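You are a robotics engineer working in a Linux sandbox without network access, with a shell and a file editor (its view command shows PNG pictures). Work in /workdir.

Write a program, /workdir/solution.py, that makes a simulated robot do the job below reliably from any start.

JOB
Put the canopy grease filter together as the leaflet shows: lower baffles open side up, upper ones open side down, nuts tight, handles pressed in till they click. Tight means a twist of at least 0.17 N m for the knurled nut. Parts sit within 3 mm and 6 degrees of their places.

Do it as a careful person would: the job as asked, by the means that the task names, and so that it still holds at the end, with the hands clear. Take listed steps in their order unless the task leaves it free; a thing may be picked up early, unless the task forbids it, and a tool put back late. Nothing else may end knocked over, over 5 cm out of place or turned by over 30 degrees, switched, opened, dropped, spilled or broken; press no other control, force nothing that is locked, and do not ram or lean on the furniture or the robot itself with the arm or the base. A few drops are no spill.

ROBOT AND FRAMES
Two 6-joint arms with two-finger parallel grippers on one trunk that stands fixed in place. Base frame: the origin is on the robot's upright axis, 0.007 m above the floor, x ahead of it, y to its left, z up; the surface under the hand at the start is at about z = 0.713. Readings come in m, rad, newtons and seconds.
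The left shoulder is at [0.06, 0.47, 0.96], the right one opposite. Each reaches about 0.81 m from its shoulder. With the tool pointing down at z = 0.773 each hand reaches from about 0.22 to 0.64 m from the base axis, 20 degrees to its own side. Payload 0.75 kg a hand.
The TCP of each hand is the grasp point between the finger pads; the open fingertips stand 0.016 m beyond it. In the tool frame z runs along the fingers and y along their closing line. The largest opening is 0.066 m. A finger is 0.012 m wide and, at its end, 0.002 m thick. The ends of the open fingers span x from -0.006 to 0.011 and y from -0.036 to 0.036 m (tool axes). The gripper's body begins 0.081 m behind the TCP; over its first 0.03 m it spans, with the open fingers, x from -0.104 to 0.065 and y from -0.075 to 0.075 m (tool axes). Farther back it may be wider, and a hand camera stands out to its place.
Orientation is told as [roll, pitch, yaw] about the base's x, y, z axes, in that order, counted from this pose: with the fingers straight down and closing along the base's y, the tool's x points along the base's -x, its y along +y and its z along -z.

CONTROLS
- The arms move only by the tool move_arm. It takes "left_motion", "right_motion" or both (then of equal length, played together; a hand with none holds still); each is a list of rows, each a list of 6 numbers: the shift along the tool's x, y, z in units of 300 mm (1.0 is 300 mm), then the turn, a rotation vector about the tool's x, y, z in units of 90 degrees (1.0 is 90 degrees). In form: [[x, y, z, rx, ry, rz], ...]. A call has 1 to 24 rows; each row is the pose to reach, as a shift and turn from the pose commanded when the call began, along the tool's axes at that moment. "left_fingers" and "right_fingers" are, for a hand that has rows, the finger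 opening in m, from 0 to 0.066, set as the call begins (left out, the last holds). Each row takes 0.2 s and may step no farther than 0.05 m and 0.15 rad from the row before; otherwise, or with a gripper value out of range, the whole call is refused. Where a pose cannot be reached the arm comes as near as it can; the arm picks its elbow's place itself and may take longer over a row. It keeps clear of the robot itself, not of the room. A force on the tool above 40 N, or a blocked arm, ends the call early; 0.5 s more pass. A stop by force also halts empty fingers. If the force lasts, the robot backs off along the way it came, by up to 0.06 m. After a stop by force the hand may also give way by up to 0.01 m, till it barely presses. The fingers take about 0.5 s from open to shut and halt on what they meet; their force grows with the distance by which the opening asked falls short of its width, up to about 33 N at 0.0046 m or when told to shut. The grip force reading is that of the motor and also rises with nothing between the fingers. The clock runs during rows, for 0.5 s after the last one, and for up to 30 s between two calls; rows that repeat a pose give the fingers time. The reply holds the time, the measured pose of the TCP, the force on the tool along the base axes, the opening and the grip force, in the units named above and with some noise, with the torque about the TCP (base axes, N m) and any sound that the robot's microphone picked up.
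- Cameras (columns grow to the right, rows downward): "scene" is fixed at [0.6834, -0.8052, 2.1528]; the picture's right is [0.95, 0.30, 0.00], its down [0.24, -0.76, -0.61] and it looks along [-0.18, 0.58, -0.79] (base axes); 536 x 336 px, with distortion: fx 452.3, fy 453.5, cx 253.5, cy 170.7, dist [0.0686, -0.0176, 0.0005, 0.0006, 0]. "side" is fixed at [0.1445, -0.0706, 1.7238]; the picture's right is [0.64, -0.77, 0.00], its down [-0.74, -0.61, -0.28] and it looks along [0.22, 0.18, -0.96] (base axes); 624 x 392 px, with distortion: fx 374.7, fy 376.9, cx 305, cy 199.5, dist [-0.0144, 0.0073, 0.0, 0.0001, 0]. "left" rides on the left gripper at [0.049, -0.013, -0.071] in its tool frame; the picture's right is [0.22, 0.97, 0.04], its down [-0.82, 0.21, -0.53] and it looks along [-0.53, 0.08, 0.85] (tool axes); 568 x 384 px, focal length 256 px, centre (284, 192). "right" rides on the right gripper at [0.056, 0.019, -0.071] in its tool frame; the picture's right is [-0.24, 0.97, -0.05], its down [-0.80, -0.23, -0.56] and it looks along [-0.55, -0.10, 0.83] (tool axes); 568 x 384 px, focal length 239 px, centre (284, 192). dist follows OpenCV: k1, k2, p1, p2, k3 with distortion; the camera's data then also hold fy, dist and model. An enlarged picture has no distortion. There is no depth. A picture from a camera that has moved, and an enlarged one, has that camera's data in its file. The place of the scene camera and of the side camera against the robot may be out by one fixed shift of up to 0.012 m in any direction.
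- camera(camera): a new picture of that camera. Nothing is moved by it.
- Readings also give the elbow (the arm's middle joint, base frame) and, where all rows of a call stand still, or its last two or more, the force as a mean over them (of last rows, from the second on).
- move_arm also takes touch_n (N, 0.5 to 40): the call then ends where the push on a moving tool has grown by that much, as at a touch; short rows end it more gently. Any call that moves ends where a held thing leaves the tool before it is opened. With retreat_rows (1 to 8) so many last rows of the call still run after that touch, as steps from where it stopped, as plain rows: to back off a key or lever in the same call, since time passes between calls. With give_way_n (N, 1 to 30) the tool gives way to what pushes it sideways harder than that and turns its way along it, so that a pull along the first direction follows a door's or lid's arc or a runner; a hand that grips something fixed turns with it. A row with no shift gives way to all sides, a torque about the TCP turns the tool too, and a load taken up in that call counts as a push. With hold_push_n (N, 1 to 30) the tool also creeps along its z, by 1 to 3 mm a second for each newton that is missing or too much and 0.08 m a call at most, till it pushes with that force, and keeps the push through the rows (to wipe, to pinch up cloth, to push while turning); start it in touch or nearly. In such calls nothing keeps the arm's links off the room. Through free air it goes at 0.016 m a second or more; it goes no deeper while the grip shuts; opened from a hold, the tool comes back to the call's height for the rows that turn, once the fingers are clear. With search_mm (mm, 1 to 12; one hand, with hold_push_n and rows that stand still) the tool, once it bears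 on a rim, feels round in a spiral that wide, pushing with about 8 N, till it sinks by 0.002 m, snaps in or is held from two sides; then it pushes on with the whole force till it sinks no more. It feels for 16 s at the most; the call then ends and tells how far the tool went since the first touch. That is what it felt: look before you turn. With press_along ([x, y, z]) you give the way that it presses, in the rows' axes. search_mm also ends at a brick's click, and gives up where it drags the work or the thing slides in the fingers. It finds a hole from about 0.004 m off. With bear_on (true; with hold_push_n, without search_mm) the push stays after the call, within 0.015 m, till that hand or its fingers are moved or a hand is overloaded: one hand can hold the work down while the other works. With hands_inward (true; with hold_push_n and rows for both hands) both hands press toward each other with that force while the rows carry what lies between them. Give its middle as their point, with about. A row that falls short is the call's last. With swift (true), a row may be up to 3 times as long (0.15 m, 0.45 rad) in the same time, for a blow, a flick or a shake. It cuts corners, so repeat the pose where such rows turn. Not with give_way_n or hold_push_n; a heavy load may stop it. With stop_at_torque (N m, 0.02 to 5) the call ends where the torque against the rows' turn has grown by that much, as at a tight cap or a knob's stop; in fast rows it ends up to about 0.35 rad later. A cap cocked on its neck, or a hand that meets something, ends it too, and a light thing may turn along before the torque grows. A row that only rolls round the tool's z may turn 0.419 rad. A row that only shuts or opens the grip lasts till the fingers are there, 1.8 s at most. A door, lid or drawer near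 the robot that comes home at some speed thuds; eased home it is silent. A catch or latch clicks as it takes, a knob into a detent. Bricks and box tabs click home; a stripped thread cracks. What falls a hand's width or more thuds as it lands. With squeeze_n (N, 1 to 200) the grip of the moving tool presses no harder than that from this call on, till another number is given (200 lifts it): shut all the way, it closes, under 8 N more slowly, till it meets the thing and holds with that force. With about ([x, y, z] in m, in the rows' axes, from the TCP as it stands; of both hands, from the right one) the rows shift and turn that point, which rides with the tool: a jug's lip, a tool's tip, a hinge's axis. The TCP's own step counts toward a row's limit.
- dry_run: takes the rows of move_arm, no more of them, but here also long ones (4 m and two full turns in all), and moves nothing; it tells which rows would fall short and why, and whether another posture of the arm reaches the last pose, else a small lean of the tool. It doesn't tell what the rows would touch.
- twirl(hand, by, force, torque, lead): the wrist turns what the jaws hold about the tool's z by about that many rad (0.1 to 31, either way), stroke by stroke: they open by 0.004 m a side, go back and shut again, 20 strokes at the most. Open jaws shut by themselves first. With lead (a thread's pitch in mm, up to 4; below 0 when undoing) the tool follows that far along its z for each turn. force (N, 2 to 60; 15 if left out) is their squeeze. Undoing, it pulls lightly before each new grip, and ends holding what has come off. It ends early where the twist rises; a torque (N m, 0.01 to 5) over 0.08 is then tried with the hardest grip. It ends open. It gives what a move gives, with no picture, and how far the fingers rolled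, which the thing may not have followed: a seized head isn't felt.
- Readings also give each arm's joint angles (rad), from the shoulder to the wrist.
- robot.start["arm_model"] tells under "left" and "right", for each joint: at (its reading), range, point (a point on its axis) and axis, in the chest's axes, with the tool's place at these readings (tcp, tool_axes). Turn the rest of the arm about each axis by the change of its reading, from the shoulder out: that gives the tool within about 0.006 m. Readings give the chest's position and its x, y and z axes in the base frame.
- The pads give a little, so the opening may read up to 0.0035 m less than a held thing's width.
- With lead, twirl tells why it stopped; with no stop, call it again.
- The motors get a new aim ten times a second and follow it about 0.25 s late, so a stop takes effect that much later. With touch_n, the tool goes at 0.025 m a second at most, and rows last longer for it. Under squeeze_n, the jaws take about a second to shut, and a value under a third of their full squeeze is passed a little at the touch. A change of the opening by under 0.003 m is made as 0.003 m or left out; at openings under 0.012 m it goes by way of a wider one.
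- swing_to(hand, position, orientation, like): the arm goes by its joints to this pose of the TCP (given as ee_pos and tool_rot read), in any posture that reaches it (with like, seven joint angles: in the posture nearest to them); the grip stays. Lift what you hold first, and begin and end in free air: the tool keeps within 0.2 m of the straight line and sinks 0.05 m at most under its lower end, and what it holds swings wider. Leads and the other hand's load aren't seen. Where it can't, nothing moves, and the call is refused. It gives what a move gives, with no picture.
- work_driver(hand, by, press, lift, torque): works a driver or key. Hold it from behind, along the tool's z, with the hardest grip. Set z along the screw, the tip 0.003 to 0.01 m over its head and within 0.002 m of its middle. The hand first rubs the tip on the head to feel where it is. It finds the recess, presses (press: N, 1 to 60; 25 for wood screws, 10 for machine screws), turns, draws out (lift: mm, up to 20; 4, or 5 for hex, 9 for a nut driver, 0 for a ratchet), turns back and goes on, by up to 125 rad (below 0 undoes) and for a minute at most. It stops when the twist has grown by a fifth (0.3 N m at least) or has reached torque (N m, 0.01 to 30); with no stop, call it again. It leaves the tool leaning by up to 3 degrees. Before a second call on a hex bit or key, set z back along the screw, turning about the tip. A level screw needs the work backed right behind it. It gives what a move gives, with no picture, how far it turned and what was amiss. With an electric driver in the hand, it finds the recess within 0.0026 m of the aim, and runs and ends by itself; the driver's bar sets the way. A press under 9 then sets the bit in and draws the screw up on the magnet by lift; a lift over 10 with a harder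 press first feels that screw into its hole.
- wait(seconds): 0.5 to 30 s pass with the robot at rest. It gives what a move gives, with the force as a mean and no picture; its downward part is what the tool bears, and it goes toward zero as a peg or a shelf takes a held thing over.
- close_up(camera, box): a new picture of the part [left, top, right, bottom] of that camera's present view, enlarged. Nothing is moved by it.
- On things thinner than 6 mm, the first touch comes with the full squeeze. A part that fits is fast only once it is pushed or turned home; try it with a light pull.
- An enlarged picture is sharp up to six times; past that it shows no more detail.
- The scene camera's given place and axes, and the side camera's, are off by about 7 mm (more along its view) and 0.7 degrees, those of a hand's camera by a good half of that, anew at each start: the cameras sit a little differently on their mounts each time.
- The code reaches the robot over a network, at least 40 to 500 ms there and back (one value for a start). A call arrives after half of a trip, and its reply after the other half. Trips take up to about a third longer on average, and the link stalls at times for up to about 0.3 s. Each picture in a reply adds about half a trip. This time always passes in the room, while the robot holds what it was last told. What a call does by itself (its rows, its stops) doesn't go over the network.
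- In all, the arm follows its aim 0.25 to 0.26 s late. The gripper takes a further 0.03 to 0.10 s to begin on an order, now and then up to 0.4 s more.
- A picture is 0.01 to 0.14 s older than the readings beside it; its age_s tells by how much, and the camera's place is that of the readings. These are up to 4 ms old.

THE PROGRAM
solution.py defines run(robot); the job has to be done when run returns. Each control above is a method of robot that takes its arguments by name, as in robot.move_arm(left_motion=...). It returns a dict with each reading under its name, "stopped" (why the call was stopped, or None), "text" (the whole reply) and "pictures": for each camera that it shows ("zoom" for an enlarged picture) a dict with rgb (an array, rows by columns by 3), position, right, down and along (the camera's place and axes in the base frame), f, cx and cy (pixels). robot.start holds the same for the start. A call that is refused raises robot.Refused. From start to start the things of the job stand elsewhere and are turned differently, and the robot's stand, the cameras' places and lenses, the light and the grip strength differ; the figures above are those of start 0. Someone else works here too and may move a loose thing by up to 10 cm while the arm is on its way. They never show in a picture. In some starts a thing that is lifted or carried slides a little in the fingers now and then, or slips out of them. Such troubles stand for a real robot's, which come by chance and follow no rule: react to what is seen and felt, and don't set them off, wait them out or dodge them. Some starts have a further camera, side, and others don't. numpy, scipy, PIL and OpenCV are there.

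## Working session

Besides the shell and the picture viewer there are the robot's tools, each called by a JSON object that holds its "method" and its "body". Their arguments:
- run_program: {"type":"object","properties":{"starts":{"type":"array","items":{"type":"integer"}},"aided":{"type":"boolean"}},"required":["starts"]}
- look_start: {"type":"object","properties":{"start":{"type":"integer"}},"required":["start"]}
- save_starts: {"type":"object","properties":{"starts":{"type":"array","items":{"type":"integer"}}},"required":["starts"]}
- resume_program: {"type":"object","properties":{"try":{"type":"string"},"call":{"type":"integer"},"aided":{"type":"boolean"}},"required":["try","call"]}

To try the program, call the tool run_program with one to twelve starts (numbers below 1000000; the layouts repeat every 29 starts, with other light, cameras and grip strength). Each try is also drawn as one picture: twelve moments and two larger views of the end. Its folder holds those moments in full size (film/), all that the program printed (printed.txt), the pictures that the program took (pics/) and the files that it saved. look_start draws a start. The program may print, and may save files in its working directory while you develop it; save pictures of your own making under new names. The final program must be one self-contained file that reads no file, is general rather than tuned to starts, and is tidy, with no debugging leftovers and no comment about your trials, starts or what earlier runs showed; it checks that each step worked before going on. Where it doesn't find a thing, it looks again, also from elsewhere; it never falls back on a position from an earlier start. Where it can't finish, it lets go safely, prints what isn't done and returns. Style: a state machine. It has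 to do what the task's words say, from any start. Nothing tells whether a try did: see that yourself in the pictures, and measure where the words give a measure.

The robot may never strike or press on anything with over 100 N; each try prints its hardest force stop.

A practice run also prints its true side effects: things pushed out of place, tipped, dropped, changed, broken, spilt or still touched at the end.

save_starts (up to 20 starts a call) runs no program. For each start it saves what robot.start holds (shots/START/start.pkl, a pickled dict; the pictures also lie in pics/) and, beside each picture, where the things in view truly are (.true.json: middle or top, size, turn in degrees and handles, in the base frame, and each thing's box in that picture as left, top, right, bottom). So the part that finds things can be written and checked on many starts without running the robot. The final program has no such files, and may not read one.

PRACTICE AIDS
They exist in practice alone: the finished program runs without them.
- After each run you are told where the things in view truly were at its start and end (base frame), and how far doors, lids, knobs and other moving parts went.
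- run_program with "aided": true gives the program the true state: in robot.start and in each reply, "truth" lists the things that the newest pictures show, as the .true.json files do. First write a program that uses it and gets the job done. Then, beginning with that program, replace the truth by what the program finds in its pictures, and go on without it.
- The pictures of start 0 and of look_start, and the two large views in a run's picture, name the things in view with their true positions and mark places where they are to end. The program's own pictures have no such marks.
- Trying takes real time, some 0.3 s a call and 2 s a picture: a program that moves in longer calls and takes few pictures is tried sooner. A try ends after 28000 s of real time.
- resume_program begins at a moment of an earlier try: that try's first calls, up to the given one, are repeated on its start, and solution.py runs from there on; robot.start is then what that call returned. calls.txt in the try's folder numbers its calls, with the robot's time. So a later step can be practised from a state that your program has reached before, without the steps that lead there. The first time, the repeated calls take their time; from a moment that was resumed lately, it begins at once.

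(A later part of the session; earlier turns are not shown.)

```bash
cd /workdir; cat src/70_survey.py src/75_plan.py
```

```text
# ---------------------------------------------------------------------------
# Looking round with the hand cameras.
# ---------------------------------------------------------------------------

def grid(low, high, level, spacing):
    x, y = np.meshgrid(*[np.arange(a + spacing / 2, b, spacing) for a, b in zip(low, high)])
    return np.c_[x.ravel(), y.ravel(), np.full(x.size, level)]


class Surveyor:
    def __init__(self, robot):
        self.robot = robot
        self.left, self.right = self.arms = Arm(robot, "left"), Arm(robot, "right")
        self.table = Table(Body("frame", pose([0.4, 0.1, ROUGH_LEVEL])))
        self.views, self.misses = [], []
        DEV['bodies'] = lambda: self.table.bodies  #dev

    def other(self, arm):
        return self.right if arm is self.left else self.left

    def park(self, arm):
        place = pose(arm.shoulder + [0.26, 0, 0.04], DOWN)
        if norm(step_between(arm.pose, place)[:3]) > 0.03:
            arm.move(*self.route(arm, place))

    def watch(self, arm, points):
        """A picture of these points from afar, taken by a hand that stays where it is parked."""
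        middle = points.mean(0)
        facing = rot_z(np.angle((middle - arm.pose[:3, 3]) @ [1, 1j, 0]))
        lean, roll = np.array(list(itertools.product(np.arange(0, 1, 0.1), np.arange(-0.6, 0.7, 0.2)))).T
        places = np.r_[[arm.pose], pose(arm.pose[:3, 3], facing @ rot_y(-lean) @ rot_z(roll) @ DOWN)]
        pixels = arm.lens.project(apply(arm.told_mount, carried(np.linalg.inv(places @ arm.mount), points)))
        worth = 10 * arm.lens.shows(pixels, 20).mean(1) - np.abs(arm.inverse(places) - arm.joints).max(1)
        best = np.where(arm.leeway(places) > 0.05, worth, -np.inf).argmax()
        if best or arm.opening < WIDE_OPEN - 2 * MM:
            arm.move(places[best], rest=2, fingers=WIDE_OPEN)
        return arm.look(middle, np.clip((arm.lens.size / np.ptp(pixels[best], axis=0)).min(), 1, 6))

    def route(self, arm, place):
        """Poses that lead up, over everything and down to this one, with the load kept low."""
        table, load = self.table, [arm.load, *arm.load.riders] if arm.load else []
        skin = np.concatenate([[TIP], *(apply(inv(arm.pose), part.skin) for part in load)])
        highest = max(body.corners[:, 2].max() for body in table.bodies if body not in load)
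        options = []
        for attempt in range(-3 if load else 0, 40):
            height = highest + 15 * MM + 11 * MM * min(attempt, 0)
            start, end = (raised(p, max(0, height - apply(p, skin)[:, 2].min())) for p in (arm.pose, place))
            middle = arm.forward(np.array(arm.path([start, end])[len(arm.path([start])):]))
            detour = RANDOM.normal(size=3) * (0.02 + 0.002 * attempt)
            via = [shifted(middle[len(middle) * k // 3], [*detour[:2], abs(detour[2]) / 2]) for k in (1, 2) if attempt > 0]
            if load and arm.load.kind == "nut" and table.fitted and attempt <= 0:
                corners = table.way_round(start[:3, 3], end[:3, 3])
                via = [pose([*corner[:2], start[2, 3]], middle[len(middle) * (k + 1) // (len(corners) + 1), :3, :3])
                       for k, corner in enumerate(corners)]
            places = arm.forward(np.array(arm.path([start, *via, end], 0.015)[len(arm.path([start], 0.015)) - 1:]))
            points = carried(places, skin)
            room = np.minimum(table.distance(points, load), points[..., 2] - table.level).min(1)
            room = np.minimum(room, table.clearance(places, arm.opening, load))
            options.append((room.min(), [start, *via, end, place]))
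            if room.min() > (13 * MM if attempt < 0 else min(10 * MM, room[0] - MM, room[-1] - MM)):
                return options[-1][1]
        print('route', round(max(o[0] for o in options) / MM), room[[0, -1]] / MM)  #dev
        return max(options, key=lambda option: option[0])[1]

    def look_at(self, points, weights=1.0, arms=None, roll=None, lean=None, heights=(0.11, 0.22), earlier=()):
        """Takes a picture from the safe pose that shows the points best, and otherwise than the earlier views."""
        options, count = [], 900
        for arm in arms or self.arms:
            places = np.tile(np.eye(4), (count, 1, 1))
            spots = RANDOM.choice(points, count, p=None if np.isscalar(weights) else weights / weights.sum())
            places[:, :3, 3] = spots + RANDOM.uniform(-0.17, 0.17, (count, 3))
            places[:, 2, 3] = self.table.level + RANDOM.uniform(*heights, count)
            rolls = RANDOM.uniform(-2.8, 2.8, count) if roll is None else RANDOM.normal(roll, 0.15, count)
            scatter = RANDOM.normal(size=(count, 3)) * [0.22, 0.22, 0]
            outward = np.angle((places[:, :3, 3] - arm.shoulder) @ [1, 1j, 0])
            places[:, :3, :3] = (Rotation.from_rotvec(np.outer(outward, UP))
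                                 * Rotation.from_rotvec(scatter + (0 if lean is None else lean))
                                 * Rotation.from_rotvec(np.outer(rolls, UP))).as_matrix() @ DOWN
            safe = arm.leeway(places) > 0.1
            safe[safe] = self.table.room(carried(places[safe], HULL + WIDE_OPEN * HULL_OPENING)).min(1) > 0.03
            safe[safe] = self.table.clearance(places[safe], WIDE_OPEN) > 0.015
            if not safe.any():
                continue
            places, cameras = places[safe], places[safe] @ arm.mount
            seen = arm.lens.shows(arm.lens.project(apply(arm.told_mount, carried(np.linalg.inv(cameras), points))), 10)
            worth = (seen * weights * sharpness(cameras[:, None], arm.lens.focal, points)).sum(1)
            worth *= 1 - 0.05 * np.abs(arm.inverse(places) - arm.joints).max(1) - 0.6 * (lean is not None) * norm(scatter[safe])
            for view in earlier:
                worth *= 1 - 0.4 * np.exp(-(norm(cameras[:, :3, 3] - view.pose[:3, 3]) / 0.1) ** 2)
            options.append((worth.max(), arm, places[worth.argmax()]))
        if not options:
            raise Trouble("no hand can see that place")
        _, arm, place = max(options, key=lambda option: option[0])
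        self.travel(arm, place, fingers=WIDE_OPEN)
        return arm.look()

    def travel(self, arm, place, **options):
        self.park(self.other(arm))
        arm.move(*self.route(arm, place), rest=1, **options)
        arm.settle(place, (15, 15), tries=2)

    def find_frame(self):
        """Finds the frame roughly, in the scene camera's picture or else in a hand camera's."""
        for arm in self.arms[::-1]:
            self.park(arm)
        frame, scene = self.table.frame, View(self.robot.start["pictures"]["scene"])
        for attempt in range(10):
            spot = frame.pose[:3, 3] + RANDOM.normal(size=3) * [0.03, 0.1, 0] * (attempt > 0)
            if attempt % 3:
                view = self.look_at(grid(spot[:2] - 0.15, spot[:2] + 0.15, ROUGH_LEVEL, 0.06), heights=(0.18, 0.26))
            else:
                zoom = norm(spot - scene.pose[:3, 3]) / scene.focal / (1.7 * MM)
                view = close_up(self.robot, "scene", scene.size, scene.project(spot), max(zoom, 1))
            for _, place in Evidence([view], WORK_LOW, WORK_HIGH, ROUGH_LEVEL).matches(Body("frame", pose(ROUGH_LEVEL * UP)), 4):
                body = Body("frame", place)
                share, count = locate([view], [body], Unknown(body, spread(12, [2, 2, 3])))
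                print("frame", attempt, round(share, 2), count)  #dev
                if share > 0.52 and count > 200:
                    frame.pose = pose(view.on_level(view.project(body.pose[:3, 3]), ROUGH_LEVEL),
                                      rot_z(wrap(heading(body.pose), np.pi)))
                    return
        raise Trouble("the frame is not in sight")

    def calibrate(self):
        """Finds each camera's mount and each arm's joint offsets from views of the frame."""
        frame, views = self.table.frame, []
        calibration = Calibration(self.arms, frame)
        rim = np.array([(x, y, 20) for x in (-90, 90) for y in (-130, -45, 45, 130)]) * MM
        postures = [(0, 0, 0), (-1, 0.3, -0.1), (-1.8, -0.2, -0.3), (-0.4, -0.3, -0.4), (0.8, 0.3, -0.3), (1.8, -0.2, 0)]
        for arm in self.arms:
            mounted, good = False, 0
            for roll, *lean in postures * 3:
                view = self.look_at(apply(frame.pose, rim), arms=[arm], roll=roll, lean=np.r_[lean, 0], heights=(0.11, 0.17))
                if not mounted:
                    mounted = arm.find_mount()
                    view.free = arm.unmasked(view, arm.opening)
                if mounted and calibration.take_in(view):
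                    views.append(view)
                    good += 1
                    if good == len(postures):
                        break
            if good < 4:
                raise Trouble(f"the {arm.name} hand's camera could not be calibrated")
        calibration = Calibration(self.arms, frame)
        for view in views:
            calibration.take_in(view)
        for view in views:
            view.pose = view.arm.forward(view.readings + view.arm.offsets) @ view.arm.mount
        self.table.level, self.views = frame.pose[2, 3], views
        print('offsets', self.left.offsets / DEG, self.right.offsets / DEG, frame.pose[:3, 3] / MM)  #dev

    def sweep(self, views, points, arms, most, times=1):
        """Adds views till the points have been seen well, or no more of them can be."""
        for _ in range(most):
            cover = coverage(views, points)
            if (cover < times).mean() < 0.03:
                break
            views.append(self.look_at(points, np.exp(-1.5 * cover), arms, earlier=views))

    def check_faces(self, views):
        """Makes sure which way up the loose baffles lie, from more views if that doesn't tally with the leaflet."""
        table = self.table
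        for enough in (1, 2, 3, 0):
            unsure = [baffle for baffle in table.of_kind("baffle") if table.check_face(views, baffle) < enough]
            if sum(body.kind == "baffle" and body.upright for body in table.bodies) == len(STEPS[0].seats):
                return
            views += [self.look_at(baffle.core, earlier=views) for baffle in unsure]

    def survey(self):
        """Looks over the table till the whole kit is found."""
        table = self.table
        points = grid(WORK_LOW + 0.04, WORK_HIGH - [0.08, 0.04], table.level, 0.035)
        self.sweep(self.views, points[points[:, 1] < 0], [self.right], 7)
        self.sweep(self.views, points[points[:, 1] > 0], [self.left], 7)
        for attempt in range(6):
            table.find(self.views, WORK_LOW, WORK_HIGH, anyhow=attempt > 2)
            if not any(map(table.missing, KIT)):
                break
            self.sweep(self.views, points[table.room(points) > 0], self.arms, 4, 2 + attempt)
        table.find_bounds(self.views)
        self.check_faces(self.views)


# ---------------------------------------------------------------------------
# Choosing grasps. A grasp is the pose of the tool in the axes of the part.
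# ---------------------------------------------------------------------------

# For each kind, in mm: where along it the fingertips may go, and how far below its top.
GRIPS = {"baffle": ((0, -10, 10, -22, 22), (10, 5)), "comb": ((0,), (10, 6)), "strip": ((0, -10, 10, -20, 20), (7,)),
         "nut": ((0,), (10.5,)), "handle": ((0, -10, 10, -18, 18), (10,)), "block": ((0, -15, 15), (8,))}
PITCHES = (0, -10, 10, -20, 20, -28, 28, -35, 35, -41, 41, -45, 45, -48)
ROLLS = (0, -8, 8, -15, 15, -21, 21)


def face_up(part):
    """The axis of a part that is nearest to upright."""
    return np.round(levelled(part.pose[:3, :3])[2])


def width_in(part, grasp):
    """How far apart the fingers stay in this grasp."""
    if part.kind == "handle":
        return 11.4 * MM
    return (part.shape.high - part.shape.low)[np.abs(grasp[:3, 1]).argmax()]


def grasps_for(part):
    """Grasps from above across the part's width, and what each costs."""
    offsets, depths = GRIPS[part.kind]
    up = face_up(part)
    disc, rim = part.kind == "nut" and up[2] != 0, part.kind == "nut" and up[2] == 0
    yaws = np.arange(0, 360, 15 if disc else 90 if rim else 180)
    offset, depth, *angles = np.array(list(itertools.product(offsets, depths, yaws, PITCHES, ROLLS))).T
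    yaw, pitch, roll = np.array(angles) * DEG
    cost = (offset / 15) ** 2 + 0.1 * (max(depths) - depth) + 2 * pitch ** 2 + 40 * roll ** 2
    along = np.eye(3)[2 if up[0] else 0]
    axes = np.c_[along, cross(up, along), up]
    low, high = part.shape.bulk[0]
    length, width, height = np.abs((high - low) @ axes) / MM
    slant, skew = np.abs(np.sin([pitch, roll]))
    depth = np.minimum(depth + 6 * rim + width / 2 * skew, height - 1 - 5 * slant - (width / 2 + 2) * skew)
    tips = np.c_[offset, 0 * offset, height / 2 - depth] * MM
    grasps = pose((low + high) / 2, axes) @ pose(tips, rot_z(yaw) @ rot_x(roll) @ rot_y(pitch) @ DOWN)
    grasps = grasps @ pose(np.where((disc & (pitch == 0))[:, None], -TIP * UP, -TIP))
    holds = (depth + 4 * slant - width / 2 * skew > 1.9) & (np.abs(offset) <= np.maximum(length / 2 - 20 - 16 * slant, 0))
    if part.kind == "handle" and up[1] != 0:
        more = post_grasps(up)
        return np.r_[grasps[holds], more], np.r_[cost[holds], np.ones(len(more))]
    return grasps[holds], cost[holds]


def post_grasps(up):
    """Grasps on the posts of a lying handle; with those that lean over its bar, the hand can stand it up."""
    grasps = []
    for side, lean in itertools.product(SIDES, np.array([-40, -28, -14, 0, 15, 30, 33, 36, 39]) * DEG):
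        along = -np.cos(lean) * up - np.sin(lean) * UP
        ahead = np.sin(lean) * up - np.cos(lean) * UP
        tip = np.array([side * PIN_X, 0, min(12 - 16 * lean, 7.5 - 6 * lean)]) * MM + min(8 * abs(lean) - 3.5, 0.3) * MM * up
        grasps.append(pose(tip, np.c_[ahead, cross(along, ahead), along]) @ pose(-TIP))
    return np.array(grasps)


def tilts(part, grasps, up):
    """For each grasp, the direction of the part to have upright when it is let go, so that it ends a quarter turn
    nearer to lying with this direction up: toppled sideways or stood on end. Zero where the grasp allows neither."""
    now, size = face_up(part), part.shape.high - part.shape.low
    ahead = unit(cross(grasps[:, :3, 1], now))
    ahead *= np.where((ahead * grasps[:, :3, 2]).sum(1) > 0, -1, 1)[:, None]
    aside = cross(ahead, now)
    aside *= np.where(aside @ up < 0, -1, 1)[:, None]
    topples = (np.abs(aside) @ size < np.abs(now) @ size + 8 * MM) & ((aside - now) @ up > 0.9)
    stands = ~topples & ((ahead - now) @ up > 0.9) & (part.kind in ("nut", "baffle"))
    tilt = unit(topples[:, None] * (now + aside) + stands[:, None] * (ahead + 0.2 * (part.kind == "nut") * now))
    hand = (carried(grasps, HULL[HULL_OPENING[:, 1] == 0]) * tilt[:, None]).sum(2).min(1)
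    return tilt * (hand > (part.shape.start @ tilt.T).min(0) + 8 * MM)[:, None]


def centred(grasps):
    """Whether a nut lies square on the tool's axis in each of these grasps."""
    return (grasps[:, 2, 2] < -np.cos(5 * DEG)) & (norm(carried(grasps, [TIP * UP])[:, 0, :2]) < 2.5 * MM)


def turned_seats(kind, seats):
    """Each seat in all the turns in which the part fits it."""
    turns = pose(rotation=rot_z(np.arange(0, 360, 45 if kind == "nut" else 180) * DEG))
    return np.concatenate([seat @ turns for seat in seats])


class Planner(Surveyor):
    def effort(self, arm, places, part, least=3 * MM, ignore=(), play=0.02, opening=None):
        """What it costs to have the hand on a part at each of these poses; infinite where it can't be.
        The least room that the hand is given shrinks as tries fail."""
        leeway = arm.leeway(places.reshape(-1, 4, 4)).reshape(places.shape[:-2])
        cost = np.where(leeway > play, np.maximum(0, 1 - leeway / 0.25) + np.maximum(0, 1 - leeway / 0.05), np.inf)
        if least is not None and np.isfinite(cost).any():
            if opening is None:
                opening = arm.opening if arm.load else max(width_in(part, grasp) for grasp in grasps_for(part)[0][::20])
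            room = self.table.clearance(places[np.isfinite(cost)], opening, [*self.with_riders(part), *ignore])
            cost[np.isfinite(cost)] += np.where(room > least - 0.8 * MM * min(len(self.misses), 4), 3 * np.maximum(0, 1 - room / (11 * MM)), np.inf)
        return cost

    def qualms(self, places):
        """What it costs to try again what has lately gone wrong."""
        marks = [TIP, (0, 0.03, -0.03), (0, -0.03, -0.03)]
        return sum(3 * np.exp(-(norm(carried(places, marks) - apply(miss, marks)).max(-1) / 0.02) ** 2) for miss in self.misses)

    def with_riders(self, part):
        """The part, and for the block the handles that stand in it."""
        return [part] + [handle for handle in self.table.of_kind("handle") if part.kind == "block"
                         and handle.upright and part.distance(handle.core).max() < 25 * MM]

    def piled_on(self, part):
        """The loose parts that lie on this one."""
        return [other for other in self.table.parts if other not in self.with_riders(part) and not self.table.lies_flat(other)
                and part.distance(other.core - 8 * MM * UP).min() < min(MM, part.distance(other.core + 8 * MM * UP).min() - 4 * MM)]

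    def obstacles(self, part):
        """The loose parts whose removal gives the hands more room at this one, the most helpful first."""
        grasps = grasps_for(part)[0]
        places = (part.pose @ grasps)[np.any([arm.leeway(part.pose @ grasps) > 0.02 for arm in self.arms], 0)]

        def room_without(other):
            ignore = self.with_riders(part) + self.with_riders(other)
            return self.table.clearance(places, width_in(part, grasps[0]), ignore).max(initial=-1)

        riders = [rider for other in self.table.parts for rider in self.with_riders(other)[1:]]
        gains = {other: room_without(other) - room_without(part) + 0.1 * (30 * MM - other.distance(part.skin).min()).clip(0)
                 for other in self.table.parts if other is not part and other not in riders}
        return sorted((other for other in gains if gains[other] > MM), key=gains.get, reverse=True)

    def best_drag(self, part):
        """The cost and the arm to drag a part to where a hand can take it: the tool's pose on it, and the shift."""
        table, group = self.table, self.with_riders(part)
        grasps, cost = grasps_for(part)
        places, points = part.pose @ grasps, np.r_[part.skin, part.core]
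        shifts = grid((-0.085, -0.085), (0.085, 0.085), 0, 0.01)
        for share in (1, 0.75, 0.5, 0.25):
            room = table.distance(points + share * shifts[:, None], group).min(1)
            shifts = shifts[room > min(table.distance(points, group).min() - MM, 2 * MM)]
        shifts = shifts[[table.inside(part.middle + shift) > min(table.inside(part.middle), 0.02) for shift in shifts]]
        shifts = shifts[norm(shifts) > 15 * MM]
        top = (part.pose[2, 3] + MM) if part.kind == "baffle" and part.upright else part.top_near(part.middle)
        bearing = pose((top - carried(places, HULL[:12])[..., 2].min(1))[:, None] * UP) @ places
        plain = np.argsort(cost + RANDOM.random(len(cost)))[:150]
        after = np.min([self.effort(arm, pose(shifts)[:, None] @ places[plain], part) + cost[plain] for arm in self.arms], (0, 2))
        options = [(np.inf, None, None, None)]
        for arm in self.arms:
            start = self.effort(arm, bearing, part, opening=0) + 0.3 * cost + self.qualms(bearing)
            best = np.argsort(start)[:20]
            total = self.effort(arm, pose(shifts)[:, None] @ bearing[best], part, opening=0) + start[best]
            total += (after + 25 * norm(shifts))[:, None]
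            if len(shifts):
                shift, k = np.unravel_index(total.argmin(), total.shape)
                options.append((total.min(), arm, bearing[best[k]], shifts[shift]))
        return min(options, key=lambda option: option[0])

    def can_turn(self, arm, seats):
        """Whether the hand can turn right round on nuts at each of these poses."""
        tools = pose(seats[:, None, :3, 3] + 19 * MM * UP, rot_z(np.arange(12) * np.pi / 6) @ DOWN)
        able = arm.leeway(tools.reshape(-1, 4, 4)).reshape(-1, 12).max(1) > 0.12
        able[able] = self.table.room(carried(tools[able], HULL + 0.035 * HULL_OPENING)).min((1, 2)) > 8 * MM
        return able

    def seat_efforts(self, arm, part, grasps, seats):
        """For each of the seats and each grasp, what it costs to bring the part there."""
        table = self.table
        places = (table.frame.pose @ seats)[:, None] @ grasps
        if part.kind == "nut":
            return np.where(self.can_turn(arm, table.frame.pose @ seats)[:, None] & centred(grasps), 0, np.inf)
        cost = np.full(places.shape[:2], np.inf)
        handiest = np.argsort(self.effort(arm, places, part, None), 0, "stable")[:max(2, 400 // len(grasps))]
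        handiest = handiest, np.arange(len(grasps))
        cost[handiest] = self.effort(arm, places[handiest], part, MM, [b for b in table.fitted if b.kind == "strip"],
                                     0.02 if part.kind == "baffle" else 0.05)
        return cost

    def best_grasp(self, part, onward=None):
        """The cost, arm and grasp to take a part with; onward tells what it costs to go on with each grasp."""
        grasps, cost = grasps_for(part)
        options = []
        for arm in self.arms:
            total = cost + self.effort(arm, part.pose @ grasps, part) + self.qualms(part.pose @ grasps)
            usable = np.isfinite(total)
            if onward and usable.any():
                total[usable] += np.minimum(onward(arm, part, grasps[usable]) + cost[usable], 7)
            options.append((total.min(), arm, grasps[total.argmin()]))
        return min(options, key=lambda option: option[0])

    def best_spot(self, arm, onward=None, up=None):
        """Where to put the load down: close by, and so that a hand can take it there and go on with it."""
        part = arm.load
        if up is None:
            by_a_post = part.kind == "handle" and abs(arm.grasp[0, 1]) > 0.7
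            up = np.array([0, -np.sign(arm.grasp[1, 2]), 0]) if by_a_post else face_up(part)
        may_topple = np.abs(up).max() < 0.99 or part.kind == "handle" and up[2] != 0
        spots, room = self.table.free_spots(part, up)
        cost = self.effort(arm, spots @ arm.grasp, part, None) if len(spots) else np.zeros(0)
        if not np.isfinite(cost).any():
            raise Trouble(f"there is no room to put the {part.kind} down")
        spots, room = spots[np.isfinite(cost)][:600], room[np.isfinite(cost)][:600]
        cost = self.effort(arm, spots @ arm.grasp, part) + 3 * norm(spots[:, :3, 3] - part.pose[:3, 3])
        cost += np.maximum(0, (50 if may_topple else 18) * MM - room) / (9 * MM) + 0.1 * np.abs(arm.inverse(spots @ arm.grasp) - arm.joints).max(1)
        if onward:
            grasps, grasp_cost = grasps_for(part)
            options = []
            for taker in self.arms:
                total = 2 * grasp_cost + onward(taker, part, grasps)
                best = np.argsort(total + 0.05 * RANDOM.random(len(total)))[:12]
                places = spots[:, None] @ grasps[best]
                pick = (self.effort(taker, places, part, None) + total[best]).argmin(1)
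                options.append(self.effort(taker, places[np.arange(len(spots)), pick], part) + total[best][pick])
            cost += np.minimum(np.min(options, 0), 10 + 30 * norm(spots[:, :3, 3] - self.table.frame.middle))
        if not np.isfinite(cost.min()):
            raise Trouble(f"there is no room to put the {part.kind} down")
        print('spot', len(spots), round(cost.min(), 2), spots[cost.argmin(), :2, 3])  #dev
        return spots[cost.argmin()]

    def best_pull(self, seats):
        """The arm, grasp on an upper baffle and shift that bring these studs in reach, and what is in the way."""
        table = self.table
        baffle = min((b for b in table.fitted if not b.upright), key=lambda b: norm(b.middle - table.frame.middle))
        grasps, cost = grasps_for(baffle)
        grasps, cost = grasps[cost < 0.6], cost[cost < 0.6]
        shifts = grid((-0.2, -0.25), (0.1, 0.25), 0, 0.01)
        for seat in table.frame.pose @ seats:
            shifts = shifts[np.any([self.can_turn(arm, pose(seat[:3, 3] + shifts + 0.015 * unit(seat[:3, 3] - arm.shoulder)))
                                    for arm in self.arms], 0)]
        shifts = shifts[table.room(table.frame.corners + shifts[:, None]).min(1) > 0.02]
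        if not len(shifts):
            raise Trouble("the studs can't be brought in reach")
        swept = np.linspace(0.1, 1, 10)[:, None, None] * shifts[:, None, None]
        struck = np.array([table.beside_frame(part.skin - swept).min((1, 2)) < np.minimum(8 * MM, table.beside_frame(part.skin).min())
                           for part in table.parts])
        total = np.array([self.effort(arm, pose(shifts)[:, None] @ baffle.pose @ grasps, baffle, None)
                          + self.effort(arm, baffle.pose @ grasps, baffle) + cost for arm in self.arms])
        total += (20 * norm(shifts) + 2 * struck.sum(0))[:, None]
        if not np.isfinite(total.min()):
            raise Trouble("no hand can pull the frame")
        arm, shift, grasp = np.unravel_index(total.argmin(), total.shape)
        return self.arms[arm], baffle, grasps[grasp], shifts[shift], list(itertools.compress(table.parts, struck[:, shift]))
```

```bash
cd /workdir; cat src/80_handle.py src/90_job.py; cat dev_head.py dev_tail.py e0.py
```

```text
# ---------------------------------------------------------------------------
# Handling one part: taking it and putting it down.
# ---------------------------------------------------------------------------

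class Handler(Planner):
    def hover(self, arm, place):
        """Looks at what the fingers would take at this pose, from just over it."""
        self.travel(arm, raised(place, 45 * MM * place[2, 2] ** 2), fingers=WIDE_OPEN)
        DEV['tag'] = 'pick'  #dev
        return arm.look()

    def grip(self, arm, part, grasp):
        width = width_in(part, grasp)
        place = part.pose @ grasp
        room = self.table.clearance(place, width, self.with_riders(part))
        gap = np.clip(room / 2, 1.5 * MM, min(6 * MM, (WIDE_OPEN - width) / 2))
        above = raised(place, part.top_near(apply(place, TIP)) - apply(place, TIP)[2] + 8 * MM)
        arm.move(above, pace=0.012, rest=1, fingers=width + 2 * gap)
        arm.settle(above, (min(gap / MM / 2, 1 if part.kind == "nut" else 2), 3))
        a = DEV['settle']  #dev
        arm.move(place, pace=0.006, rest=1)
        arm.settle(place, (1 if part.kind in ("nut", "handle") else 3, 1), tries=3)
        self.misses.append(place)
        if arm.miss(place, [TIP]).max() > 5 * MM:
            print('missed', step_between(place, arm.pose) / SC, arm.push)  #dev
            raise Trouble(f"the fingers don't get round the {part.kind}")
        arm.move(rest=1, fingers=0)
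        print('take', arm.name, part.kind, 'room', round(room / MM, 1), a, DEV['settle'], 'w', arm.opening / MM, arm.push, step_between(place, arm.pose) / SC)  #dev
        if not -4.5 * MM < arm.opening - width < 2.5 * MM:
            arm.move(rest=1, fingers=arm.opening + 2 * gap)
            raise Trouble(f"the {part.kind} is not between the fingers")
        self.misses.pop()
        across = place[:3, 1]
        arm.grasp = inv(shifted(part.pose, across * (across @ (arm.tip - apply(place, TIP))))) @ arm.pose

    def take(self, arm, part, grasp):
        view = self.hover(arm, part.pose @ grasp)
        if not self.table.confirm(part, [view]):
            self.misses.append(part.pose @ grasp)
            raise Trouble(f"the {part.kind} is not where it was")
        if part.kind == "nut" and abs(part.pose[2, 2]) > 0.95 and self.table.shows_collar(view, part) == part.upright:
            part.pose = flipped(part)
            raise Rethink("the nut lies on its other face")
        if not np.isfinite(self.effort(arm, (part.pose @ grasp)[None], part, 1.5 * MM, play=0)[0]):
            raise Rethink(f"the {part.kind} can't be taken that way")
        self.grip(arm, part, grasp)
        part.riders = {rider: inv(part.pose) @ rider.pose for rider in self.with_riders(part)[1:]}
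        arm.load = part

    def lift(self, arm):
        arm.rise(25 * MM)
        arm.load.clicked = False
        self.check_load(arm, arm.look())

    def find_load(self, arm, view):
        """Finds how the part sits in the fingers: as before, unless the view clearly shows that it slid."""
        part, before, results = arm.load, arm.grasp, []
        for handicap, shift, twist, enough in ((0, [1, 0.3, 0.4], [0.5, 0.4, 0.3], 0.85), (0.06, [3, 0.4, 2.5], [3, 4, 1], 0.55),
                                               (0.12, [10, 0.6, 4], [5, 12, 2], 0)):
            part.pose = arm.pose @ inv(before)
            doubt = spread(shift, np.multiply(twist, 0.3 if part.kind in ("nut", "handle") else 1), arm.pose[:3, :3])
            share, _ = locate([view], [part], Unknown(part, doubt, arm.tip), part.riders, 300 * shift[0] + 200)
            results.append((share - handicap, part.pose))
            if share > enough:
                break
        share, place = max(results, key=lambda result: result[0])
        part.move_to(place if share > 0.35 else arm.pose @ inv(before))
        arm.grasp = inv(part.pose) @ arm.pose
        print('load', np.array([r[0] for r in results]), _, step_between(np.eye(4), before @ inv(arm.grasp)) / SC)  #dev
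        return share > 0.25

    def check_load(self, arm, view):
        if not self.find_load(arm, view):
            raise Trouble(f"the {arm.load.kind} does not show in the fingers")

    def let_go(self, arm):
        arm.load = None
        arm.move(rest=2, fingers=max(arm.opening + 10 * MM, 20 * MM))
        arm.rise(35 * MM, -arm.pose[:3, 2])

    def put_down(self, arm, spot):
        part = arm.load
        self.travel(arm, raised(spot @ arm.grasp, 14 * MM))
        DEV['tag'] = 'put'  #dev
        self.find_load(arm, arm.look())
        arm.settle(raised(spot @ arm.grasp, 12 * MM), (3, 2.5))
        arm.move(spot @ arm.grasp, pace=0.005, rest=1)
        arm.settle(spot @ arm.grasp, (5, 2), tries=1)
        part.move_to(pose([*part.pose[:2, 3], spot[2, 3]], spot[:3, :3]))
        self.let_go(arm)

    def drag(self, part, arm, place, shift):
        """Bears lightly on a part with the shut fingertips and slides it."""
        bearing = inv(part.pose) @ place
        self.misses.append(place)
        if not self.table.confirm(part, [self.hover(arm, place)]):
            raise Trouble(f"the {part.kind} is not where it was")
        place = part.pose @ bearing
        arm.move(raised(place, 16 * MM), pace=0.012, rest=1, fingers=0)
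        depth = min(4 + 3 * len(self.misses), 13) * MM
        arm.touch_down(place, depth)
        start = arm.tip
        arm.move(arm.dipped(shifted(place, shift), depth), pace=0.004, rest=1)
        print('dragged', shift / MM, (arm.tip - start) / MM, arm.push)  #dev
        part.pose = shifted(part.pose, (arm.tip - start) * [1, 1, 0])
        arm.rise(35 * MM)

    def unload(self, arm):
        """Lowers the load onto whatever is under it and lets go."""
        drops = np.arange(0, 0.3, 2 * MM)
        points = arm.load.skin - drops[:, None, None] * UP
        room = np.minimum(self.table.distance(points, [arm.load, *arm.load.riders]), points[..., 2] - self.table.level)
        arm.load = None
        arm.move(raised(arm.pose, -drops[(room.min(1) < 2 * MM).argmax()]), pace=0.006, rest=1)
        self.let_go(arm)


# ---------------------------------------------------------------------------
# The job, as a state machine. Each state is a method that returns the next.
# ---------------------------------------------------------------------------

MOST_SETBACKS, MOST_MOVES = 12, 40


class Job(Fitter):
    def __init__(self, robot):
        super().__init__(robot)
        self.step = self.arm = self.part = self.seat = None
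        self.setbacks = self.moves = 0

    def free_seats(self, step):
        return np.array([seat for seat in step.seats
                         if all(norm(seat[:3, 3] - taken[:3, 3]) > 3 * MM for taken in self.table.fitted.values())])

    @property
    def goals(self):
        """The poses in the frame at which a part of the present step may be let go."""
        return pose(self.step.release * UP) @ turned_seats(self.step.kind, self.free_seats(self.step))

    def entered_seat(self, part):
        """The free seat in which a part lies, or into which it only has to be turned or pressed."""
        seats = turned_seats(part.kind, self.free_seats(self.step)) if self.step and part.kind == self.step.kind else []
        return next((seat for seat in seats if self.has_entered(part, seat, self.step)), None)

    def facing(self, part):
        """1 if a part lies as the present step wants it, 0 on its side, -1 the other way up."""
        return face_up(part) @ self.step.seats[0][2, :3]

    def wanted(self):
        """The loose parts that the present step can use; of the baffles, those that need the least turning."""
        parts = self.table.of_kind(self.step.kind)
        if self.step.kind != "baffle":
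            return parts
        best = max([*map(self.facing, parts), 0 if self.table.missing("baffle") else -1])
        return [part for part in parts if self.facing(part) == best]

    def needs_turning(self, part):
        return self.facing(part) < (0 if part.kind == "handle" else 1)

    def onward(self, arm, part, grasps):
        """For each grasp, what it costs to go on with the part: to turn it over, or to bring it to a seat."""
        if self.needs_turning(part):
            return np.where(tilts(part, grasps, self.step.seats[0][2, :3]).any(1), 0, np.inf)
        return self.seat_efforts(arm, part, grasps, self.goals).min(0)

    def prepare(self):
        self.find_frame()
        self.calibrate()
        self.survey()
        return self.choose

    def choose(self):
        table = self.table
        table.set_frame(table.frame.pose)
        self.step = next((step for step in STEPS if len(self.free_seats(step))), None)
        self.moves += 1
        if self.moves > MOST_MOVES:
            return self.finish
        if self.step is None:
            return self.verify
        for part in table.parts:
            if self.entered_seat(part) is not None:
                self.part, self.seat = part, self.entered_seat(part)
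                return self.regrip if part.kind in ("nut", "handle") else self.inspect
        parts = self.wanted()
        strays = [part for part in table.parts if table.beside_frame(part.core).min() < 0]
        if strays and not set(strays) & set(parts):
            self.part = min(strays, key=lambda part: part.kind != "block")
            return self.clear
        if self.step.kind == "nut" and not any(self.can_turn(arm, table.frame.pose @ self.goals).any() for arm in self.arms):
            return self.pull_frame
        parts = [part for part in parts if part in strays] or parts
        if not parts:
            raise Trouble(f"there is no part left for the {self.step.name}")
        costs = np.array([np.inf if self.piled_on(part) else self.best_grasp(part, self.onward)[0] for part in parts])
        hardest_first = self.step.kind in ("nut", "handle")
        self.part = parts[np.where(np.isfinite(costs), -costs if hardest_first else costs, 100 + RANDOM.random(len(parts))).argmin()]
        return self.fetch if np.isfinite(costs.min()) else self.make_room

    def make_room(self):
        """Frees a part that no hand can take: drags it, or moves what is in the way."""
        blocked = self.part
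        for self.part in self.piled_on(blocked) + [blocked] + self.obstacles(blocked):
            if not self.piled_on(self.part) and np.isfinite(self.best_grasp(self.part)[0]):
                return self.clear
            cost, *how = self.best_drag(self.part)
            print('== drag', self.part.kind, self.part.middle[:2], cost)  #dev
            if np.isfinite(cost):
                self.drag(self.part, *how)
                return self.review
        self.part = blocked
        raise Trouble(f"no hand can get at the {blocked.kind}")

    def clear(self):
        cost, arm, grasp = self.best_grasp(self.part)
        print('== clear', self.part.kind, cost)  #dev
        if self.piled_on(self.part) or not np.isfinite(cost):
            return self.make_room
        self.take(arm, self.part, grasp)
        self.lift(arm)
        self.put_down(arm, self.best_spot(arm))
        return self.review if self.part.kind == "handle" else self.choose

    def pull_frame(self):
        table = self.table
        arm, baffle, grasp, shift, in_the_way = self.best_pull(self.free_seats(self.step))
        print('== pull', arm.name, shift / MM, [p.kind for p in in_the_way])  #dev
        if in_the_way:
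            self.part = min(in_the_way, key=lambda part: part.kind != "block")
            return self.clear
        self.part = table.frame
        self.check_frame(self.hover(arm, baffle.pose @ grasp))
        self.grip(arm, baffle, grasp)
        start = arm.pose
        arm.move(shifted(start, shift - MM * UP), pace=0.006, rest=1)
        table.set_frame(arm.pose @ inv(start) @ table.frame.pose)
        self.let_go(arm)
        self.check_frame(self.look_at(table.frame.skin, arms=[arm]), doubt=spread([3, 3, 0.7], [0.2, 0.2, 3]))
        return self.choose

    def fetch(self):
        cost, self.arm, grasp = self.best_grasp(self.part, self.onward)
        print('== fetch', self.step.name, round(cost, 2), self.arm.name, self.part.middle[:2], apply(grasp, TIP) / MM, grasp[:3, 2])  #dev
        self.take(self.arm, self.part, grasp)
        self.lift(self.arm)
        return self.turn_over if self.needs_turning(self.part) else self.bring

    def change_grip(self):
        """Puts the part down where it can be taken in a better way."""
        self.put_down(self.arm, self.best_spot(self.arm, self.onward))
        return self.choose

    def turn_over(self):
        tilt = tilts(self.part, self.arm.grasp[None], self.step.seats[0][2, :3])[0]
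        print('== turn', face_up(self.part), tilt)  #dev
        if not tilt.any():
            return self.change_grip
        self.put_down(self.arm, self.best_spot(self.arm, up=tilt))
        return self.review

    def bring(self):
        arm, step, goals = self.arm, self.step, self.goals
        places = self.table.frame.pose @ goals
        cost = self.seat_efforts(arm, arm.load, arm.grasp[None], goals)[:, 0]
        cost += 0.1 * np.abs(arm.inverse(places @ arm.grasp) - arm.joints).max(1)
        cost += 3 * norm(places[:, :3, 3] - arm.tip) if step.kind == "nut" else -0.5 * norm(places[:, :3, 3] - arm.shoulder)
        if not np.isfinite(cost.min()):
            return self.change_grip
        self.seat = raised(goals[cost.argmin()], -step.release)
        ways = {"baffle": self.lay_baffle, "nut": self.start_nut, "handle": self.set_handle}
        ways.get(step.kind, self.thread_on)(arm, self.seat, step)
        if step.kind == "nut" or step.kind == "handle" and abs(apply(arm.grasp, TIP)[0]) < 15 * MM:
            return self.fasten
        self.let_go(arm)
        return self.inspect

    def inspect(self):
        """Looks from three sides how the part lies that was let go in the frame."""
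        DEV['tag'] = 'inspect'  #dev
        views = self.look_round(self.part.skin, [], 3, self.arm and [self.arm])
        if not self.lies_in_seat(self.part, self.seat, self.step, views):
            raise Trouble(f"the {self.part.kind} does not lie in its seat")
        return self.regrip if self.part.kind == "handle" else self.tick_off

    def regrip(self):
        """Takes hold of a nut or handle that stands in its seat but isn't fast yet."""
        part = self.part
        cost, self.arm, grasp = self.best_grasp(part)
        if not np.isfinite(cost):
            raise Trouble(f"the {part.kind} can't be reached in its seat")
        self.take(self.arm, part, grasp)
        return self.fasten

    def fasten(self):
        if self.part.kind == "nut":
            self.tighten(self.arm, self.part, self.seat)
        else:
            self.click_in(self.arm, self.seat, self.step)
        self.let_go(self.arm)
        return self.tick_off

    def tick_off(self):
        self.table.parts.remove(self.part)
        self.table.fitted[self.part] = self.seat
        self.setbacks = self.moves = 0
        self.misses.clear()
        return self.choose

    def verify(self):
        """Looks whether all nuts and handles are still in their seats; any that isn't is done again."""
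        table = self.table
        DEV['tag'] = 'verify'  #dev
        views = self.look_round(table.frame.skin, [], 5)
        for step in STEPS[-2:]:
            for part, seat in list(table.fitted.items()):
                if part.kind == step.kind and not self.lies_in_seat(part, seat, step, views):
                    del table.fitted[part]
                    table.parts.append(part)
                    self.step, self.part = step, part
                    raise Trouble(f"a {part.kind} is not in its seat")
        return self.finish

    def after(self, trouble):
        """The state to go on with when a step has not worked."""
        print(f"Setback: {trouble}")
        if isinstance(trouble, Rethink):
            return self.change_grip if self.arm and self.arm.load else self.choose
        self.setbacks += 1
        if self.setbacks > MOST_SETBACKS + 3:
            return self.report
        return self.free_hands if self.table.area is not None or self.setbacks > 3 else self.prepare

    def free_hands(self):
        for arm in self.arms:
            if arm.load and self.entered_seat(arm.load) is None:
                arm.rise(15 * MM)
                try:
                    spot = self.best_spot(arm)
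                except Trouble:
                    self.unload(arm)
                else:
                    self.put_down(arm, spot)
            elif arm.tip[2] < self.table.level + 0.1:
                self.let_go(arm)
        return self.review if self.setbacks <= MOST_SETBACKS and self.table.area is not None else self.finish

    def guesses(self):
        """Where a part may be without having fallen: where it was left, in a free seat, or on its way into one."""
        step = self.step or STEPS[0]
        heights = np.arange(0, step.entry, 6 * MM) if step.kind != "baffle" else [0]
        guesses = [Body(step.kind, self.table.frame.pose @ raised(seat, height)) for seat in self.free_seats(step) for height in heights]
        return guesses + [Body(self.part.kind, self.part.pose)] if self.part else guesses

    def review(self):
        """Looks anew at how things lie, round the last part worked on and then ever farther out."""
        table, views, part = self.table, [], self.part or self.table.frame
        if part in table.parts:
            table.parts.remove(part)
        points = grid(WORK_LOW + 0.04, WORK_HIGH - [0.08, 0.04], table.level + 0.02, 0.03)
        points = points[table.room(points) > 0]
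        apart = norm((points[:, None] - part.skin)[..., :2]).min(1)
        DEV['tag'] = 'review'  #dev
        for reach in (0.05, 0.13, 0.25, 1, 1)[min(self.setbacks // 2, 3):]:
            near = points[apart < apart.min() + reach]
            self.sweep(views, near, self.arms, 5 + int(5 * reach), 2.5)
            print('review', reach, len(views))  #dev
            table.update(views, near.min(0)[:2] - 0.06, near.max(0)[:2] + 0.06, self.guesses(), 0.07 * (reach < 1))
            if not any(map(table.missing, KIT)):
                break
        self.check_faces(views)
        return self.choose

    def finish(self):
        for arm in self.arms:
            self.park(arm)
        return self.report

    def report(self):
        undone = [f"{len(self.free_seats(step))} of the {step.name}" for step in STEPS if len(self.free_seats(step))]
        print("Not done: " + ", ".join(undone) if undone else "The filter is put together.")
import os
os.environ['OPENBLAS_NUM_THREADS'] = '1'
import builtins, pickle, time, traceback
import numpy as np
np.set_printoptions(precision=2, suppress=True, linewidth=200)
SC = np.array([.001] * 3 + [np.pi / 180] * 3)
DEV = dict(n=0, log=None, view=None, bodies=lambda: [], snaps=[], calls=[])
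def print(*a):
    if DEV['log'] is None: return builtins.print(*a)
    builtins.print(DEV['n'], *a, file=DEV['log'], flush=True)


class Proxy:
    def __init__(s, robot):
        DEV['robot'] = robot
    def __getattr__(s, name):
        if name.startswith('__'): raise AttributeError(name)
        f = getattr(DEV['robot'], name)
        if name in ('start', 'Refused'): return f
        def call(**kw):
            snap()
            r = f(**kw); DEV['n'] += 1
            DEV['calls'].append((DEV['n'], name, kw, {k: v for k, v in r.items() if k != 'pictures'}))
            extra = [l for l in r['text'].split('\n')[1:] if not l.startswith(('left_', 'right_', 'chest', 't:', 'left joint', 'right joint'))]
            if name != 'close_up' and (r['stopped'] or 'heard' in r): print('  <', name, (r['stopped'] or '')[:75], r.get('heard', ''))
            return r
        return call
_close_up = close_up
def close_up(*a):
    DEV['view'] = v = _close_up(*a); v.n = DEV['n']; return v
def snap():
    v = DEV['view']
    if v is not None:
        DEV['snaps'].append(dict(n=v.n, pose=v.pose, free=np.packbits(v.free[::4, ::4], 1), cam=v.arm.name if hasattr(v, 'arm') else 'fixed', bodies=[(b.kind, b.pose) for b in DEV['bodies']()], tag=DEV.get('tag')))
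    DEV['view'] = None
def dump():
    pickle.dump(dict(snaps=DEV['snaps'], calls=DEV['calls'], data=DEV.get('data')), open('rec.pkl', 'wb'))
def run(robot):
    DEV['log'] = open('log.txt', 'w'); t = time.time()
    try: main(Proxy(robot))
    except Exception:
        print(traceback.format_exc()); builtins.print(traceback.format_exc()[-350:])
    snap(); dump(); builtins.print('calls', DEV['n'], 'real', int(time.time() - t), 'cpu', int(time.process_time()))
RESUME = None
def checkpoint(J, state):
    J.views = []
    for a in J.arms: a.masks = {}; a.lens.rgb = a.lens.tone = None
    keep = [(b, b.shape) for b in J.table.bodies]
    for b, _ in keep: b.shape = None
    os.makedirs('ck', exist_ok=True)
    class P(pickle.Pickler):
        def persistent_id(s, o):
            if isinstance(o, type) and o.__name__ in globals() and globals()[o.__name__] is o and o.__module__ == Job.__module__: return o.__name__
    import gzip
    P(gzip.open('ck/%d.pkl' % (DEV['n'] + DEV.get('n0', 0)), 'wb', 1)).dump((J, state.__name__))
    for b, s in keep: b.shape = s
def restore(f):
    import gzip
    class U(pickle.Unpickler):
        def persistent_load(s, n): return type('S', (), dict(__new__=lambda c, *a: object.__new__(c))) if n == 'Step' else globals()[n]
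    J, name = U(gzip.open(f)).load()
    for b in J.table.bodies + [J.part or J.table.frame]: b.shape = SHAPES[b.kind]; b.__dict__.setdefault('reliefs', {}); b.__dict__.setdefault('clicked', False)
    J.__dict__.setdefault('misses', [])
    DEV['J'] = J
    J.step = next((s for s in STEPS if len(J.free_seats(s))), None)
    for a in J.arms: a.__dict__.setdefault('sounds', [])
    DEV['bodies'] = lambda: J.table.bodies; DEV['n0'] = int(f.split('/')[-1][:-4])
    return J, getattr(J, name)
def begin(robot):
    if robot.start['t'] > 1: return restore(open('/workdir/resume.txt').read().strip())
    J = DEV['J'] = Job(robot); return J, J.prepare
def st(arm, t=''):
    r = arm.reply; n = arm.name
    print(t, 'tip', apply(inv(DEV['J'].table.frame.pose) @ arm.pose, [0, 0, .016]) / MM, 'F', r[n + '_ft_force'], 'T', r[n + '_wrist_torque'], 'w', r[n + '_grip_width'], r[n + '_grip_force'], 'roll', round(arm.readings[5], 2))
def begin(robot):
    if robot.start['t'] > 1:
        best = None
        for f in open('/workdir/resume.txt').read().split():
            J, s = restore(f)
            d = sum(norm(a.forward(a.readings)[:3, 3] - robot.start[a.name + '_ee_pos']) for a in J.arms)
            if best is None or d < best[0]: best = d, f
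        print('resume', best)
        return restore(best[1])
    J = DEV['J'] = Job(robot); return J, J.prepare
def loosen_test(J, arm, nut, seat, friction):
    if not DEV.get('loosen'): return
    DEV['loosen'] -= 1
    J.regrip_nut(arm, nut, seat, 0.8 * TIP[0])
    for sign, count in ((1, 30), (-1, 8)):
        T = []; q = arm.joints[5]
        for k in range(count):
            arm.roll(0.05 if sign > 0 else -0.02); T.append((arm.twist, arm.joints[5] - q))
        print('test', sign, np.array(T).T)
    J.pull_tight(arm, friction)
```

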